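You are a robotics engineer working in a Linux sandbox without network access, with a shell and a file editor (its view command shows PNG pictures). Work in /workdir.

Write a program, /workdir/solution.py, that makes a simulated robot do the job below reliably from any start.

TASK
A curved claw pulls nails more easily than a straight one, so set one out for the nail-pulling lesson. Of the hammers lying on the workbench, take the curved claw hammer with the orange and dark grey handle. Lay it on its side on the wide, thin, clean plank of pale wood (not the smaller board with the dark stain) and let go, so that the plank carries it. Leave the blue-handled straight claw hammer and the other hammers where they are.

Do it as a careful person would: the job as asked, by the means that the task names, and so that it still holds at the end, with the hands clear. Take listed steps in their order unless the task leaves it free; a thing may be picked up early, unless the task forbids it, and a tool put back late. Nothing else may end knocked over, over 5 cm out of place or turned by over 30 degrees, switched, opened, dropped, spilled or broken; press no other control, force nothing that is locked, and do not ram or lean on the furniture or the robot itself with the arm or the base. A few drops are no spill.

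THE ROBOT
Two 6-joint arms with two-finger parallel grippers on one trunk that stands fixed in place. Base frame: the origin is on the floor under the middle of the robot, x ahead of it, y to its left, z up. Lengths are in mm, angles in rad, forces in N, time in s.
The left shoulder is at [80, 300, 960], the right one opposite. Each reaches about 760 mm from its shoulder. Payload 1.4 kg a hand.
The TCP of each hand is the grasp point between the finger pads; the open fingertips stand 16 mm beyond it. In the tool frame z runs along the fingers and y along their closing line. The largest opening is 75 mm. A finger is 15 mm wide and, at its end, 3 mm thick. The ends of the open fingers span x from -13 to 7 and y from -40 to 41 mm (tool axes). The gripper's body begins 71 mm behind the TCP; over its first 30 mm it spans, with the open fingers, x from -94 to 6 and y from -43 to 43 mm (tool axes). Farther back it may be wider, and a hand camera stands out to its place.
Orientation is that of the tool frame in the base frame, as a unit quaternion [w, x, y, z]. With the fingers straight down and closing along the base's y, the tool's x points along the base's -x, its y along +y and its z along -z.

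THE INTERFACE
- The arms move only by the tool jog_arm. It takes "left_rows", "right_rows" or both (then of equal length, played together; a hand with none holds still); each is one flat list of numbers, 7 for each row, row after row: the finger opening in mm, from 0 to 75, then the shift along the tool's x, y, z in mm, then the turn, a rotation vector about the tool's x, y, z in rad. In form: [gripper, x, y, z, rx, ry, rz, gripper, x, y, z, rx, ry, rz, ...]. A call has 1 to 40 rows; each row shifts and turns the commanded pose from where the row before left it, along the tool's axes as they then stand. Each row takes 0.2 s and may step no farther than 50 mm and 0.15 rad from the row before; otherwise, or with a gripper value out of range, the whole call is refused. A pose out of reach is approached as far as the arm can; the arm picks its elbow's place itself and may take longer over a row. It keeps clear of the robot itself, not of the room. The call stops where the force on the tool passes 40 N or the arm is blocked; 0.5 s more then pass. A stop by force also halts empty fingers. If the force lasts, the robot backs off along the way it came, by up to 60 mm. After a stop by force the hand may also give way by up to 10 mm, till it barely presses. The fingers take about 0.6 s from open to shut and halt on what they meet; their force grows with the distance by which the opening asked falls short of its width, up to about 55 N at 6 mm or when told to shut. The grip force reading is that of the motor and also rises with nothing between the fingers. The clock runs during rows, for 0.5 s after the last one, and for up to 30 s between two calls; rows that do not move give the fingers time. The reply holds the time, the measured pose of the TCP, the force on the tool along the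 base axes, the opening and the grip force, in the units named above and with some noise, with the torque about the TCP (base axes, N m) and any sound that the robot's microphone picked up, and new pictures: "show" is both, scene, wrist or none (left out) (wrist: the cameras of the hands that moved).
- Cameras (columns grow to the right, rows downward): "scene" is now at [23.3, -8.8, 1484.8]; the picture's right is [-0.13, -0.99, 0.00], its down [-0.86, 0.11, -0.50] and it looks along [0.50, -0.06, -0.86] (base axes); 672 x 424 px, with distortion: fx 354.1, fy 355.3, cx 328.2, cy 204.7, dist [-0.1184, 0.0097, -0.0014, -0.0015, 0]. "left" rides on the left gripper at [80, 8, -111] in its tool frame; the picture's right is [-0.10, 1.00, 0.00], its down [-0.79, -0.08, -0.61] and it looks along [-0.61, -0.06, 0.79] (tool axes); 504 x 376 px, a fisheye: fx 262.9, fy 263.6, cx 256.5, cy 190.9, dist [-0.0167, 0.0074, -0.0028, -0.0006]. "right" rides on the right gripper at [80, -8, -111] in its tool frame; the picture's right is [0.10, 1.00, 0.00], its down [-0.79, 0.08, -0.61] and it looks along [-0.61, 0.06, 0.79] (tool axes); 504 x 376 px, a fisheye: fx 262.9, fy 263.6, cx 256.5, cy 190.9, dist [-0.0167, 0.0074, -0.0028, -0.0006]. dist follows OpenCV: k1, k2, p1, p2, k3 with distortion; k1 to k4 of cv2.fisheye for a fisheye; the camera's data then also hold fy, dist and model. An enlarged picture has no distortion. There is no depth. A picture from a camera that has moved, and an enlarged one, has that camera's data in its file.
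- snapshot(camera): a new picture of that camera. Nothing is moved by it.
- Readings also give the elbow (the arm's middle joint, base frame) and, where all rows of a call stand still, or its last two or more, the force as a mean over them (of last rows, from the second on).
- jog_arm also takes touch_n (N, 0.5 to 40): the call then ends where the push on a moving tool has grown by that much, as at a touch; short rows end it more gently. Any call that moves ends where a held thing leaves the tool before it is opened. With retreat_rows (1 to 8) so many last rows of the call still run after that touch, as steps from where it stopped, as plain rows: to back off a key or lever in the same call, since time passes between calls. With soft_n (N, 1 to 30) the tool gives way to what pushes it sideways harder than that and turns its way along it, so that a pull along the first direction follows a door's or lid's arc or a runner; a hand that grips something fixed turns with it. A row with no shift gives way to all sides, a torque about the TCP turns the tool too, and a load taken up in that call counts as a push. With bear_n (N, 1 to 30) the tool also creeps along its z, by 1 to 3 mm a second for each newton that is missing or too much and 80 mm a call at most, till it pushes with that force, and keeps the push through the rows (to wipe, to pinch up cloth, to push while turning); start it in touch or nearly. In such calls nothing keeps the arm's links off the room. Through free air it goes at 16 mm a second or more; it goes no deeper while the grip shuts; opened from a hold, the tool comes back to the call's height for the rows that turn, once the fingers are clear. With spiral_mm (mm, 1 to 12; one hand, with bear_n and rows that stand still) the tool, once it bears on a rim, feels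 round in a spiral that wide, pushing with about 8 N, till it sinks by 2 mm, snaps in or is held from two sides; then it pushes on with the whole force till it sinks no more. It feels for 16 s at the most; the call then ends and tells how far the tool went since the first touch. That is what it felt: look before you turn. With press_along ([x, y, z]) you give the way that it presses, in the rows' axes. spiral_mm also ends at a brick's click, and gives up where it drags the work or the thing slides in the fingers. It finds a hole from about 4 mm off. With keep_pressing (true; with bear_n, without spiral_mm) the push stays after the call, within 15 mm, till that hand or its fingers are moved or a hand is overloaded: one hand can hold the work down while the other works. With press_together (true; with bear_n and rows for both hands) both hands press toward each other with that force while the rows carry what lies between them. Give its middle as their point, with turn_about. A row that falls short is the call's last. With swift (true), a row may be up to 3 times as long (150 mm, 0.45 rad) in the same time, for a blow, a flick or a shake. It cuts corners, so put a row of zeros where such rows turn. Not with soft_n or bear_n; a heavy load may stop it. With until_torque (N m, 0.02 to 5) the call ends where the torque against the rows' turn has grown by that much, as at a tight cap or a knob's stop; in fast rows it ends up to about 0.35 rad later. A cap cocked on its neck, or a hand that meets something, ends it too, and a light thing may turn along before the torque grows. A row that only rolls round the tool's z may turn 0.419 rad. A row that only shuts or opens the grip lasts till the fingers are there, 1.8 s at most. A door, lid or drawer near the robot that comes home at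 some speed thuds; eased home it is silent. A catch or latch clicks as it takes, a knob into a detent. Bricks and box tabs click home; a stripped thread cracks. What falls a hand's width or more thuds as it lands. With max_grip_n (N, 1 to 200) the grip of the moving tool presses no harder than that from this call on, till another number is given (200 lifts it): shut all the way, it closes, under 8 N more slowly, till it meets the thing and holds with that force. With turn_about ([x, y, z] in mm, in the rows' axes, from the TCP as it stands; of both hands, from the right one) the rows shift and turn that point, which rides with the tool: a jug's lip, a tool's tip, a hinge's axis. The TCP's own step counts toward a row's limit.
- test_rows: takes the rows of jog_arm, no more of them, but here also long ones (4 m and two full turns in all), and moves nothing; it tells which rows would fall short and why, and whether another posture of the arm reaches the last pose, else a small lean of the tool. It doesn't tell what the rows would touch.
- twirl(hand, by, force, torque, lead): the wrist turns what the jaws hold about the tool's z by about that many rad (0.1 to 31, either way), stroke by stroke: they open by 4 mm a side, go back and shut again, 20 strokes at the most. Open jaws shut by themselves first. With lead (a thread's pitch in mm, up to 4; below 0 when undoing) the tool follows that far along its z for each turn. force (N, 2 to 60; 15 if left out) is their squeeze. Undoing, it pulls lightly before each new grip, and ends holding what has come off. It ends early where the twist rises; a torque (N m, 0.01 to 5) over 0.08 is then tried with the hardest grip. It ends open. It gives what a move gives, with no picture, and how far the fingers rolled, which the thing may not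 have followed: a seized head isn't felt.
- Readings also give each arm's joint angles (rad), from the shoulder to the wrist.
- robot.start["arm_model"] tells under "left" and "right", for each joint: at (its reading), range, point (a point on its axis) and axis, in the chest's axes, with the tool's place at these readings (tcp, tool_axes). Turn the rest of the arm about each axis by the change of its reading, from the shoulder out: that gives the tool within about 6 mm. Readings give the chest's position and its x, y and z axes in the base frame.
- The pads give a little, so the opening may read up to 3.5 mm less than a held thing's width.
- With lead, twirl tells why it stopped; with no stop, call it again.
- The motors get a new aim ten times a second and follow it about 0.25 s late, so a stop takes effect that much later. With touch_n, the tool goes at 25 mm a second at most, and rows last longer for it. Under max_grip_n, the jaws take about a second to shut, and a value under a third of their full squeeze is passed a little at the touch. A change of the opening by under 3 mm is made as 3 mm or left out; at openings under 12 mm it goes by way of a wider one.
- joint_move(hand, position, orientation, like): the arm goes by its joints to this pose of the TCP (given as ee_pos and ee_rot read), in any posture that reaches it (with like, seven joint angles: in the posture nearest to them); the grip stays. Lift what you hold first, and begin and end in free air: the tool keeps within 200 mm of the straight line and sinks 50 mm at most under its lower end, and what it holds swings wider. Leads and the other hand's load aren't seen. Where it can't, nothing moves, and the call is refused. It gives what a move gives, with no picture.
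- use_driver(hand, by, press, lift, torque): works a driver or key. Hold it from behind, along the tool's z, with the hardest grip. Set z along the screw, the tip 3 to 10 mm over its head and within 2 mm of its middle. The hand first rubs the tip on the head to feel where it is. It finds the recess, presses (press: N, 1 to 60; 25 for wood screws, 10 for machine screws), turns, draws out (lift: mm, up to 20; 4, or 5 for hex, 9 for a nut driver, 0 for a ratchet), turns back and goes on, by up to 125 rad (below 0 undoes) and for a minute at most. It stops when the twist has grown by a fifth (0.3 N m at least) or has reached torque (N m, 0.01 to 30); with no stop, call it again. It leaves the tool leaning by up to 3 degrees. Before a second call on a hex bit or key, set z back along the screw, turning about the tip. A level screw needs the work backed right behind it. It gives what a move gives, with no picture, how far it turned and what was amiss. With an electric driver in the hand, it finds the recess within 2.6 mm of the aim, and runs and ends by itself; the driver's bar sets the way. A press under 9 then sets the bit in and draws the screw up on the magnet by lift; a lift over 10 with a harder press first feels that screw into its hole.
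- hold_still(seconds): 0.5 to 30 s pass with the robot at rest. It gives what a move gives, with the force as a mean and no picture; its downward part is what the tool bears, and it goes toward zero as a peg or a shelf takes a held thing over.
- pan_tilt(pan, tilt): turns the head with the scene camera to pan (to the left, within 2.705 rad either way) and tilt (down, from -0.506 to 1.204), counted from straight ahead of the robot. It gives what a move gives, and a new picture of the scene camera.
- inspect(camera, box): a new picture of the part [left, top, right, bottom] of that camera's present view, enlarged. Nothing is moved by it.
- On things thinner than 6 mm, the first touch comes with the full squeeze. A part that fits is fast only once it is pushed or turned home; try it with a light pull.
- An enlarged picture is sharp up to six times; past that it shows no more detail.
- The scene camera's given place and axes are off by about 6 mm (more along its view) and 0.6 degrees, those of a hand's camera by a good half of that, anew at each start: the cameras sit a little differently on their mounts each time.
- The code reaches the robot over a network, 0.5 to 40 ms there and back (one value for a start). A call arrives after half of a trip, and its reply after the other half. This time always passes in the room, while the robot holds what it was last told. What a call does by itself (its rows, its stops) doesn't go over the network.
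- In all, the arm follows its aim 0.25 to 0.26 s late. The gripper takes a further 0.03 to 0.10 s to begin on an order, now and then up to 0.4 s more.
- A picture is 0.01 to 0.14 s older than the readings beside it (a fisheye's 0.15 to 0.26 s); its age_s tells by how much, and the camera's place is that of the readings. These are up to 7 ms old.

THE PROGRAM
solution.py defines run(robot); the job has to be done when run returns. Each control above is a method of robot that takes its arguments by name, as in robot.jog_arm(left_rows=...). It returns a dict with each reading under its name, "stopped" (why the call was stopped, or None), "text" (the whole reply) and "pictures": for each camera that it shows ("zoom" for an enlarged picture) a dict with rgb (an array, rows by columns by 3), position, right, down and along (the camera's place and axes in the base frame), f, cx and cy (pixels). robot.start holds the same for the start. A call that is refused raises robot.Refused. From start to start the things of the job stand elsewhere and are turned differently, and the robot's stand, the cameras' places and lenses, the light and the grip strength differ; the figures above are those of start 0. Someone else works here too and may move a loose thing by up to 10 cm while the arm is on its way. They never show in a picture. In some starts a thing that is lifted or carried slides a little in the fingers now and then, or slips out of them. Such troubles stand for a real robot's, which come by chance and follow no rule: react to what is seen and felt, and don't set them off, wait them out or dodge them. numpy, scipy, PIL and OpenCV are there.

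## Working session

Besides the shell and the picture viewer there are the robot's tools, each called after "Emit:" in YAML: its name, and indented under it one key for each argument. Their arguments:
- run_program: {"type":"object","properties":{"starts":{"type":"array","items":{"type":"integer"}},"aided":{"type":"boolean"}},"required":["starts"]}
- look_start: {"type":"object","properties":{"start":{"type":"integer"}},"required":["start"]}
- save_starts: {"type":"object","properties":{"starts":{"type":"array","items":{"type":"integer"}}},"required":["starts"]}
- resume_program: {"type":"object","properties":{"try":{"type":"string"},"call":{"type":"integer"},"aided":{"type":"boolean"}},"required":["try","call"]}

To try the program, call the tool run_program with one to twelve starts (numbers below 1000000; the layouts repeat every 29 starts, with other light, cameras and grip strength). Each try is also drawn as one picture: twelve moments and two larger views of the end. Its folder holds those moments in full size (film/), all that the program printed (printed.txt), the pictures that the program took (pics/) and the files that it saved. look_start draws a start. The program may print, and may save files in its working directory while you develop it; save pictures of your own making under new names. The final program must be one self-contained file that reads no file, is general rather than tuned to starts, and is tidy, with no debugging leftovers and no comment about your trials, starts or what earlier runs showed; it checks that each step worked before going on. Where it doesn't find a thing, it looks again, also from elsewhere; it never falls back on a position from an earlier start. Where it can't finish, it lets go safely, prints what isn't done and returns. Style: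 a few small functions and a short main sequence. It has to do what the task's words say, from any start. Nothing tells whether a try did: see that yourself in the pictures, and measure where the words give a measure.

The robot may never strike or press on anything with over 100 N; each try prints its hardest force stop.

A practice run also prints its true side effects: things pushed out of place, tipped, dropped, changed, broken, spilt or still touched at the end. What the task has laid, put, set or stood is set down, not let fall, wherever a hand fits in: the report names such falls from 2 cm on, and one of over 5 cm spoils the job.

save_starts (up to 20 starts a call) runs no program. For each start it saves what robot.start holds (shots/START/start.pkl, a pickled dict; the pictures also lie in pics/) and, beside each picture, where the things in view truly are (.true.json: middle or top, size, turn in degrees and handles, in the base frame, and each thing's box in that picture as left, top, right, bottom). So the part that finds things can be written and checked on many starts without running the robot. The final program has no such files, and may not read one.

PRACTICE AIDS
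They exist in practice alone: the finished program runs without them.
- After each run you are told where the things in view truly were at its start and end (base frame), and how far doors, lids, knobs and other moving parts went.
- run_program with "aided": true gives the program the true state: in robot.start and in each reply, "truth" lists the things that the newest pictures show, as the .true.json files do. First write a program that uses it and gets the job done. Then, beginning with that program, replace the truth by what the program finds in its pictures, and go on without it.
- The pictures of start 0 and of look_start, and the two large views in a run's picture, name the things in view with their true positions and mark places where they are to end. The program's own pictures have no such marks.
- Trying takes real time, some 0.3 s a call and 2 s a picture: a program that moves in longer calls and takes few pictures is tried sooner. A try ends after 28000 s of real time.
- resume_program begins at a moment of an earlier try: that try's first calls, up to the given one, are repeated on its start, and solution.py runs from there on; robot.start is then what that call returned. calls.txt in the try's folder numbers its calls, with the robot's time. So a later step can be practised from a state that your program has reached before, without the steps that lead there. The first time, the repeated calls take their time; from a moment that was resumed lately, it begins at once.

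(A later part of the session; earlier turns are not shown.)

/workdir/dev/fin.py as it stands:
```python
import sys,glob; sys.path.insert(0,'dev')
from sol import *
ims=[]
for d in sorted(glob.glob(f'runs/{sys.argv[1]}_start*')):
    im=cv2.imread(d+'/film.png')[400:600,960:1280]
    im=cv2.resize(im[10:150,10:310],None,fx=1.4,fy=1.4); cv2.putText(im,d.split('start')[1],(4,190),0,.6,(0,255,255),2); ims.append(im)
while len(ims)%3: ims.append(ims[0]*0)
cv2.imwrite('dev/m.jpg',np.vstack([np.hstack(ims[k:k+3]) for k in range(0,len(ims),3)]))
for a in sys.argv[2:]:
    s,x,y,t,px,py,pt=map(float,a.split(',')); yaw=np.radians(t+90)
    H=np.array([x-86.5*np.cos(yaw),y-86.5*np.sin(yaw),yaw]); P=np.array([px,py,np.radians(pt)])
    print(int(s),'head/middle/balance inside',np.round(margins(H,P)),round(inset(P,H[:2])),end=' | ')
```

Emit:
run_program:
  starts: [136,137,138,139,140,141,142,143,144]

```text
start 136: the program ran to its end; ended at 60 s after 28 calls; force stops 0; side effects: none; picture: runs/019_start136/film.png
truly, at the start (base frame, mm): orange curved claw hammer middle [667.0, -181.0, 894.0], turned -90.0 degrees; thin plank middle [503.0, 79.0, 886.0], turned -22.0 degrees; blue straight claw hammer middle [656.0, -384.0, 895.0], turned -90.0 degrees; gripping tool drawer middle [629.0, 390.0, 746.0], slid to 0.0 (shut 0.0, open 360.0); measuring tool drawer middle [629.0, -110.0, 746.0], slid to 0.0 (shut 0.0, open 360.0); tack tray middle [710.0, 400.0, 891.0], turned -90.0 degrees; bench scale tare button middle [644.0, 575.0, 899.0], slid to -0.0 (shut 0.0, open 2.0)
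truly, at the end (base frame, mm): orange curved claw hammer middle [547.0, 59.0, 905.0], turned -102.0 degrees; thin plank middle [503.0, 79.0, 886.0], turned -22.0 degrees; blue straight claw hammer middle [656.0, -384.0, 895.0], turned -90.0 degrees; bench scale tare button middle [644.0, 575.0, 899.0], slid to -0.0 (shut 0.0, open 2.0)
truly, parts that move: gripping tool drawer slides from 0 (shut) to 360 (open) mm: 0 at the start, 0 to 0 on the way, 0 at the end; measuring tool drawer slides from 0 (shut) to 360 (open) mm: 0 at the start, 0 to 0 on the way, 0 at the end; bench scale tare button slides from 0 (shut) to 2 (open) mm: -0 at the start, -0 to -0 on the way, -0 at the end
Done: the hammer lies on the plank.

start 137: the program ran to its end; ended at 59 s after 28 calls; force stops 0; side effects: none; picture: runs/019_start137/film.png
truly, at the start (base frame, mm): orange curved claw hammer middle [617.0, -131.0, 894.0], turned -90.0 degrees; thin plank middle [498.0, 129.0, 886.0], turned -166.0 degrees; blue straight claw hammer middle [606.0, -334.0, 895.0], turned -90.0 degrees; gripping tool drawer middle [579.0, 440.0, 746.0], slid to 0.0 (shut 0.0, open 360.0); tack tray middle [660.0, 450.0, 891.0], turned -90.0 degrees; measuring tool drawer middle [579.0, -60.0, 746.0], slid to 0.0 (shut 0.0, open 360.0); finishing tool drawer middle [579.0, -560.0, 746.0], slid to 0.0 (shut 0.0, open 360.0); bench scale tare button middle [594.0, 625.0, 899.0], slid to -0.0 (shut 0.0, open 2.0)
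truly, at the end (base frame, mm): orange curved claw hammer middle [536.0, 126.0, 905.0], turned -77.0 degrees; thin plank middle [498.0, 129.0, 886.0], turned -166.0 degrees; blue straight claw hammer middle [606.0, -334.0, 895.0], turned -90.0 degrees; bench scale tare button middle [594.0, 625.0, 899.0], slid to -0.0 (shut 0.0, open 2.0); oil dish middle [495.0, -765.0, 894.0], turned -90.0 degrees; sanding block middle [405.0, -860.0, 895.0], turned -78.0 degrees; gripping tool drawer middle [579.0, 440.0, 746.0], slid to 0.0 (shut 0.0, open 360.0); finishing tool drawer middle [579.0, -560.0, 746.0], slid to 0.0 (shut 0.0, open 360.0)
truly, parts that move: gripping tool drawer slides from 0 (shut) to 360 (open) mm: 0 at the start, 0 to 0 on the way, 0 at the end; measuring tool drawer slides from 0 (shut) to 360 (open) mm: 0 at the start, 0 to 0 on the way, 0 at the end; finishing tool drawer slides from 0 (shut) to 360 (open) mm: 0 at the start, 0 to 0 on the way, 0 at the end; bench scale tare button slides from 0 (shut) to 2 (open) mm: -0 at the start, -0 to -0 on the way, -0 at the end
Done: the hammer lies on the plank.

start 138: the program ran to its end; ended at 109 s after 51 calls; force stops 0; side effects: none; picture: runs/019_start138/film.png
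truly, at the start (base frame, mm): orange curved claw hammer middle [617.0, -181.0, 894.0], turned -90.0 degrees; thin plank middle [539.0, 133.0, 886.0], turned -71.0 degrees; blue straight claw hammer middle [606.0, -384.0, 895.0], turned -90.0 degrees; gripping tool drawer middle [579.0, 390.0, 746.0], slid to 0.0 (shut 0.0, open 360.0); measuring tool drawer middle [579.0, -110.0, 746.0], slid to 0.0 (shut 0.0, open 360.0); tack tray middle [660.0, 400.0, 891.0], turned -90.0 degrees; bench scale tare button middle [594.0, 575.0, 899.0], slid to -0.0 (shut 0.0, open 2.0); finishing tool drawer middle [579.0, -610.0, 746.0], slid to 0.0 (shut 0.0, open 360.0)
truly, at the end (base frame, mm): orange curved claw hammer middle [545.0, 85.0, 905.0], turned -162.0 degrees; thin plank middle [539.0, 133.0, 886.0], turned -71.0 degrees; blue straight claw hammer middle [606.0, -384.0, 895.0], turned -90.0 degrees; bench scale tare button middle [594.0, 575.0, 899.0], slid to -0.0 (shut 0.0, open 2.0); oil dish middle [495.0, -815.0, 894.0], turned -90.0 degrees; gripping tool drawer middle [579.0, 390.0, 746.0], slid to 0.0 (shut 0.0, open 360.0)
truly, parts that move: gripping tool drawer slides from 0 (shut) to 360 (open) mm: 0 at the start, 0 to 0 on the way, 0 at the end; measuring tool drawer slides from 0 (shut) to 360 (open) mm: 0 at the start, 0 to 0 on the way, 0 at the end; bench scale tare button slides from 0 (shut) to 2 (open) mm: -0 at the start, -0 to -0 on the way, -0 at the end; finishing tool drawer slides from 0 (shut) to 360 (open) mm: 0 at the start, 0 to 0 on the way, 0 at the end
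Done: the hammer lies on the plank.

start 139: the program ran to its end; ended at 61 s after 27 calls; force stops 0; side effects: none; picture: runs/019_start139/film.png
truly, at the start (base frame, mm): orange curved claw hammer middle [567.0, -231.0, 894.0], turned -90.0 degrees; thin plank middle [460.0, 62.0, 886.0], turned -85.0 degrees; blue straight claw hammer middle [556.0, -434.0, 895.0], turned -90.0 degrees; tack tray middle [610.0, 350.0, 891.0], turned -90.0 degrees; bench scale tare button middle [544.0, 525.0, 899.0], slid to -0.0 (shut 0.0, open 2.0); gripping tool drawer middle [529.0, 340.0, 746.0], slid to 0.0 (shut 0.0, open 360.0); dowel middle [724.0, 309.0, 889.0], turned 99.0 degrees; dowel middle [724.0, 363.0, 889.0], turned 89.0 degrees; bench scale middle [630.0, 580.0, 889.0], turned -90.0 degrees; dowel tray middle [730.0, 350.0, 891.0], turned -90.0 degrees
truly, at the end (base frame, mm): orange curved claw hammer middle [447.0, 108.0, 905.0], turned 3.0 degrees; thin plank middle [460.0, 62.0, 886.0], turned -85.0 degrees; blue straight claw hammer middle [556.0, -434.0, 895.0], turned -90.0 degrees; bench scale tare button middle [544.0, 525.0, 899.0], slid to -0.0 (shut 0.0, open 2.0); gripping tool drawer middle [529.0, 340.0, 746.0], slid to 0.0 (shut 0.0, open 360.0); tack tray middle [610.0, 350.0, 891.0], turned -90.0 degrees; bench scale middle [630.0, 580.0, 889.0], turned -90.0 degrees; finishing tool drawer middle [529.0, -660.0, 746.0], slid to 0.0 (shut 0.0, open 360.0)
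truly, parts that move: bench scale tare button slides from 0 (shut) to 2 (open) mm: -0 at the start, -0 to -0 on the way, -0 at the end; gripping tool drawer slides from 0 (shut) to 360 (open) mm: 0 at the start, 0 to 0 on the way, 0 at the end; finishing tool drawer slides from 0 (shut) to 360 (open) mm: 0 at the start, 0 to 0 on the way, 0 at the end; measuring tool drawer slides from 0 (shut) to 360 (open) mm: 0 at the start, 0 to 0 on the way, 0 at the end
Done: the hammer lies on the plank.

start 140: the program ran to its end; ended at 62 s after 27 calls; force stops 0; side effects: none; picture: runs/019_start140/film.png
truly, at the start (base frame, mm): orange curved claw hammer middle [667.0, -231.0, 894.0], turned -90.0 degrees; thin plank middle [526.0, 82.0, 886.0], turned -105.0 degrees; blue straight claw hammer middle [656.0, -434.0, 895.0], turned -90.0 degrees; gripping tool drawer middle [629.0, 340.0, 746.0], slid to 0.0 (shut 0.0, open 360.0); measuring tool drawer middle [629.0, -160.0, 746.0], slid to 0.0 (shut 0.0, open 360.0); bench scale tare button middle [644.0, 525.0, 899.0], slid to -0.0 (shut 0.0, open 2.0); tack tray middle [710.0, 350.0, 891.0], turned -90.0 degrees
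truly, at the end (base frame, mm): orange curved claw hammer middle [537.0, 130.0, 905.0], turned -17.0 degrees; thin plank middle [526.0, 82.0, 886.0], turned -105.0 degrees; blue straight claw hammer middle [656.0, -434.0, 895.0], turned -90.0 degrees; bench scale tare button middle [644.0, 525.0, 899.0], slid to -0.0 (shut 0.0, open 2.0)
truly, parts that move: gripping tool drawer slides from 0 (shut) to 360 (open) mm: 0 at the start, 0 to 0 on the way, 0 at the end; measuring tool drawer slides from 0 (shut) to 360 (open) mm: 0 at the start, 0 to 0 on the way, 0 at the end; bench scale tare button slides from 0 (shut) to 2 (open) mm: -0 at the start, -0 to -0 on the way, -0 at the end
Done: the hammer lies on the plank.

start 141: the program ran to its end; ended at 113 s after 55 calls; force stops 0; side effects: none; picture: runs/019_start141/film.png
truly, at the start (base frame, mm): orange curved claw hammer middle [617.0, -181.0, 894.0], turned -90.0 degrees; thin plank middle [565.0, 61.0, 886.0], turned -38.0 degrees; blue straight claw hammer middle [606.0, -384.0, 895.0], turned -90.0 degrees; gripping tool drawer middle [579.0, 390.0, 746.0], slid to 0.0 (shut 0.0, open 360.0); measuring tool drawer middle [579.0, -110.0, 746.0], slid to 0.0 (shut 0.0, open 360.0); tack tray middle [660.0, 400.0, 891.0], turned -90.0 degrees; bench scale tare button middle [594.0, 575.0, 899.0], slid to -0.0 (shut 0.0, open 2.0); finishing tool drawer middle [579.0, -610.0, 746.0], slid to 0.0 (shut 0.0, open 360.0)
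truly, at the end (base frame, mm): orange curved claw hammer middle [595.0, 26.0, 905.0], turned -128.0 degrees; thin plank middle [565.0, 61.0, 886.0], turned -38.0 degrees; blue straight claw hammer middle [606.0, -384.0, 895.0], turned -90.0 degrees; bench scale tare button middle [594.0, 575.0, 899.0], slid to -0.0 (shut 0.0, open 2.0)
truly, parts that move: gripping tool drawer slides from 0 (shut) to 360 (open) mm: 0 at the start, 0 to 0 on the way, 0 at the end; measuring tool drawer slides from 0 (shut) to 360 (open) mm: 0 at the start, 0 to 0 on the way, 0 at the end; bench scale tare button slides from 0 (shut) to 2 (open) mm: -0 at the start, -0 to -0 on the way, -0 at the end; finishing tool drawer slides from 0 (shut) to 360 (open) mm: 0 at the start, 0 to 0 on the way, 0 at the end
Done: the hammer lies on the plank.

start 142: the program ran to its end; ended at 111 s after 53 calls; force stops 0; side effects: none; picture: runs/019_start142/film.png
truly, at the start (base frame, mm): orange curved claw hammer middle [617.0, -181.0, 894.0], turned -90.0 degrees; thin plank middle [614.0, 123.0, 886.0], turned -16.0 degrees; blue straight claw hammer middle [606.0, -384.0, 895.0], turned -90.0 degrees; gripping tool drawer middle [579.0, 390.0, 746.0], slid to 0.0 (shut 0.0, open 360.0); measuring tool drawer middle [579.0, -110.0, 746.0], slid to 0.0 (shut 0.0, open 360.0); tack tray middle [660.0, 400.0, 891.0], turned -90.0 degrees; bench scale tare button middle [594.0, 575.0, 899.0], slid to -0.0 (shut 0.0, open 2.0); finishing tool drawer middle [579.0, -610.0, 746.0], slid to 0.0 (shut 0.0, open 360.0)
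truly, at the end (base frame, mm): orange curved claw hammer middle [648.0, 76.0, 905.0], turned -132.0 degrees; thin plank middle [614.0, 123.0, 886.0], turned -16.0 degrees; blue straight claw hammer middle [606.0, -384.0, 895.0], turned -90.0 degrees; bench scale tare button middle [594.0, 575.0, 899.0], slid to -0.0 (shut 0.0, open 2.0); oil dish middle [495.0, -815.0, 894.0], turned -90.0 degrees; gripping tool drawer middle [579.0, 390.0, 746.0], slid to 0.0 (shut 0.0, open 360.0)
truly, parts that move: gripping tool drawer slides from 0 (shut) to 360 (open) mm: 0 at the start, 0 to 0 on the way, 0 at the end; measuring tool drawer slides from 0 (shut) to 360 (open) mm: 0 at the start, 0 to 0 on the way, 0 at the end; bench scale tare button slides from 0 (shut) to 2 (open) mm: -0 at the start, -0 to -0 on the way, -0 at the end; finishing tool drawer slides from 0 (shut) to 360 (open) mm: 0 at the start, 0 to 0 on the way, 0 at the end
Done: the hammer lies on the plank.

start 143: the program ran to its end; ended at 61 s after 27 calls; force stops 0; side effects: none; picture: runs/019_start143/film.png
truly, at the start (base frame, mm): orange curved claw hammer middle [667.0, -231.0, 894.0], turned -90.0 degrees; thin plank middle [516.0, 30.0, 886.0], turned 38.0 degrees; blue straight claw hammer middle [656.0, -434.0, 895.0], turned -90.0 degrees; gripping tool drawer middle [629.0, 340.0, 746.0], slid to 0.0 (shut 0.0, open 360.0); measuring tool drawer middle [629.0, -160.0, 746.0], slid to 0.0 (shut 0.0, open 360.0); bench scale tare button middle [644.0, 525.0, 899.0], slid to -0.0 (shut 0.0, open 2.0); tack tray middle [710.0, 350.0, 891.0], turned -90.0 degrees
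truly, at the end (base frame, mm): orange curved claw hammer middle [546.0, 55.0, 905.0], turned -53.0 degrees; thin plank middle [516.0, 30.0, 886.0], turned 38.0 degrees; blue straight claw hammer middle [656.0, -434.0, 895.0], turned -90.0 degrees; bench scale tare button middle [644.0, 525.0, 899.0], slid to -0.0 (shut 0.0, open 2.0)
truly, parts that move: gripping tool drawer slides from 0 (shut) to 360 (open) mm: 0 at the start, 0 to 0 on the way, 0 at the end; measuring tool drawer slides from 0 (shut) to 360 (open) mm: 0 at the start, 0 to 0 on the way, 0 at the end; bench scale tare button slides from 0 (shut) to 2 (open) mm: -0 at the start, -0 to -0 on the way, -0 at the end
Done: the hammer lies on the plank.

start 144: the program ran to its end; ended at 75 s after 31 calls; force stops 0; side effects: none; picture: runs/019_start144/film.png
truly, at the start (base frame, mm): orange curved claw hammer middle [617.0, -131.0, 894.0], turned -90.0 degrees; thin plank middle [525.0, 149.0, 886.0], turned -154.0 degrees; blue straight claw hammer middle [606.0, -334.0, 895.0], turned -90.0 degrees; gripping tool drawer middle [579.0, 440.0, 746.0], slid to 0.0 (shut 0.0, open 360.0); tack tray middle [660.0, 450.0, 891.0], turned -90.0 degrees; measuring tool drawer middle [579.0, -60.0, 746.0], slid to 0.0 (shut 0.0, open 360.0); finishing tool drawer middle [579.0, -560.0, 746.0], slid to 0.0 (shut 0.0, open 360.0); bench scale tare button middle [594.0, 625.0, 899.0], slid to -0.0 (shut 0.0, open 2.0)
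truly, at the end (base frame, mm): orange curved claw hammer middle [566.0, 162.0, 905.0], turned -65.0 degrees; thin plank middle [525.0, 149.0, 886.0], turned -154.0 degrees; blue straight claw hammer middle [606.0, -334.0, 895.0], turned -90.0 degrees; oil dish middle [495.0, -765.0, 894.0], turned -90.0 degrees; bench scale tare button middle [594.0, 625.0, 899.0], slid to -0.0 (shut 0.0, open 2.0); sanding block middle [405.0, -860.0, 895.0], turned -78.0 degrees; gripping tool drawer middle [579.0, 440.0, 746.0], slid to 0.0 (shut 0.0, open 360.0)
truly, parts that move: gripping tool drawer slides from 0 (shut) to 360 (open) mm: 0 at the start, 0 to 0 on the way, 0 at the end; measuring tool drawer slides from 0 (shut) to 360 (open) mm: 0 at the start, 0 to 0 on the way, 0 at the end; finishing tool drawer slides from 0 (shut) to 360 (open) mm: 0 at the start, 0 to 0 on the way, 0 at the end; bench scale tare button slides from 0 (shut) to 2 (open) mm: -0 at the start, -0 to -0 on the way, -0 at the end
The hammer may have been moved; looking again.
Done: the hammer lies on the plank.
```

```bash
cd /workdir; python3 dev/fin.py '01[89]' 126,491,144,-104,456,170,-13 127,625,136,-120,606,178,2 128,528,108,-85,490,115,6 129,511,72,-88,467,74,2 130,525,104,-76,487,97,-166 131,554,23,-118,532,59,153 132,564,147,-27,541,121,64 133,538,87,-9,537,52,92 134,520,176,-37,498,128,55 135,485,116,-11,478,70,80 136,547,59,-102,503,79,-22 137,536,126,-77,498,129,-166 138,545,85,-162,539,133,-71 139,447,108,3,460,62,-85 140,537,130,-17,526,82,-105 141,595,26,-128,565,61,-38 142,648,76,-132,614,123,-16 143,546,55,-53,516,30,38 144,566,162,-65,525,149,-154 | sed 's/head.middle.balance inside//g'; echo; cmp solution.py dev/sol.py && cmp solution.py runs/019_start144/solution.py &&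 echo same; grep -n -i "truth\|open(\|pickle\|debug\|trial" solution.py; cat runs/01[789]_*/printed.txt | sort | uniq -c
```

```text
126  [14. 73.] 74 | 127  [-9. 48.] 84 | 128  [15. 79.] 81 | 129  [22. 86.] 86 | 130  [17. 88.] 88 | 131  [10. 68.] 69 | 132  [11. 81.] 82 | 133  [ 6. 88.] 76 | 134  [17. 80.] 77 | 135  [24. 89.] 87 | 136  [ 6. 88.] 73 | 137  [14. 78.] 79 | 138  [22. 80.] 82 | 139  [17. 81.] 78 | 140  [25. 88.] 85 | 141  [21. 81.] 81 | 142  [ 6. 54.] 88 | 143  [17. 89.] 87 | 144  [20. 84.] 85 | 
same
     29 Done: the hammer lies on the plank.
      3 The hammer may have been moved; looking again.
```

View /workdir/dev/m.jpg

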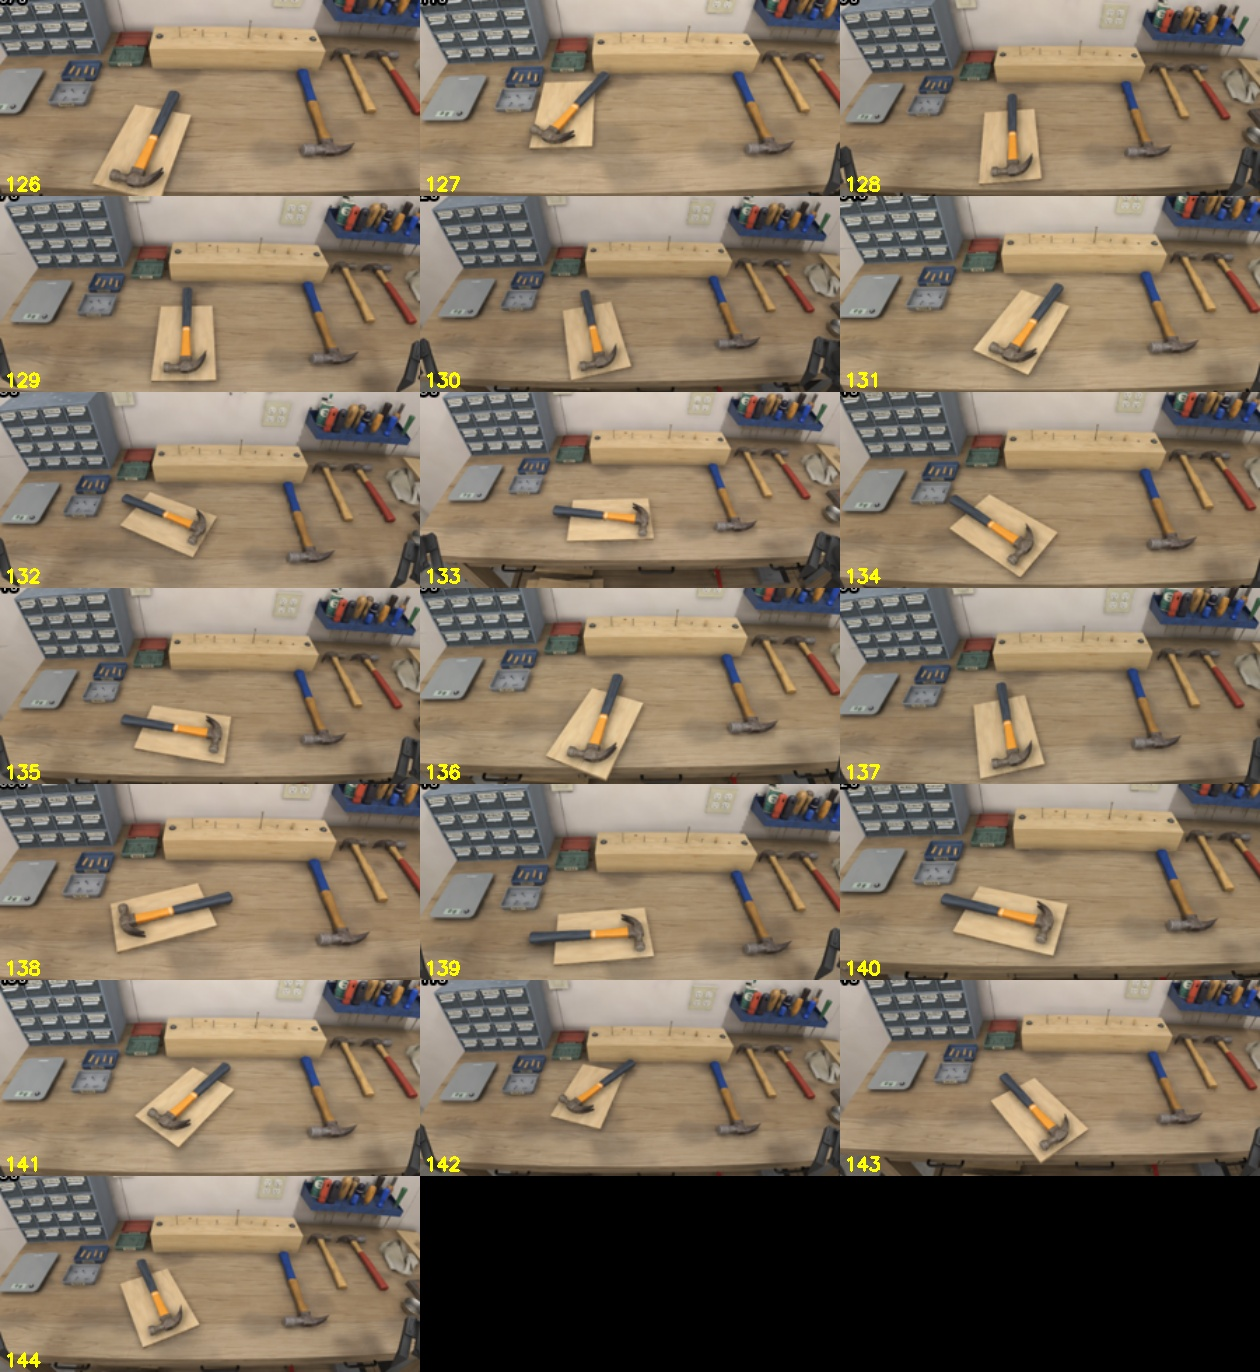

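```bash
cd /workdir && md5sum solution.py dev/sol_v8.py && wc -l solution.py && python3 -c "import ast;ast.parse(open('solution.py').read());print('parses')" && (grep -nE "truth|open\(|pickle|imread|imwrite|np\.load|np\.save" solution.py || echo "no truth / file access")
```

```text
2161e0c65a00f1dbd1d3f53d84d96f24  solution.py
2161e0c65a00f1dbd1d3f53d84d96f24  dev/sol_v8.py
635 solution.py
parses
no truth / file access
```

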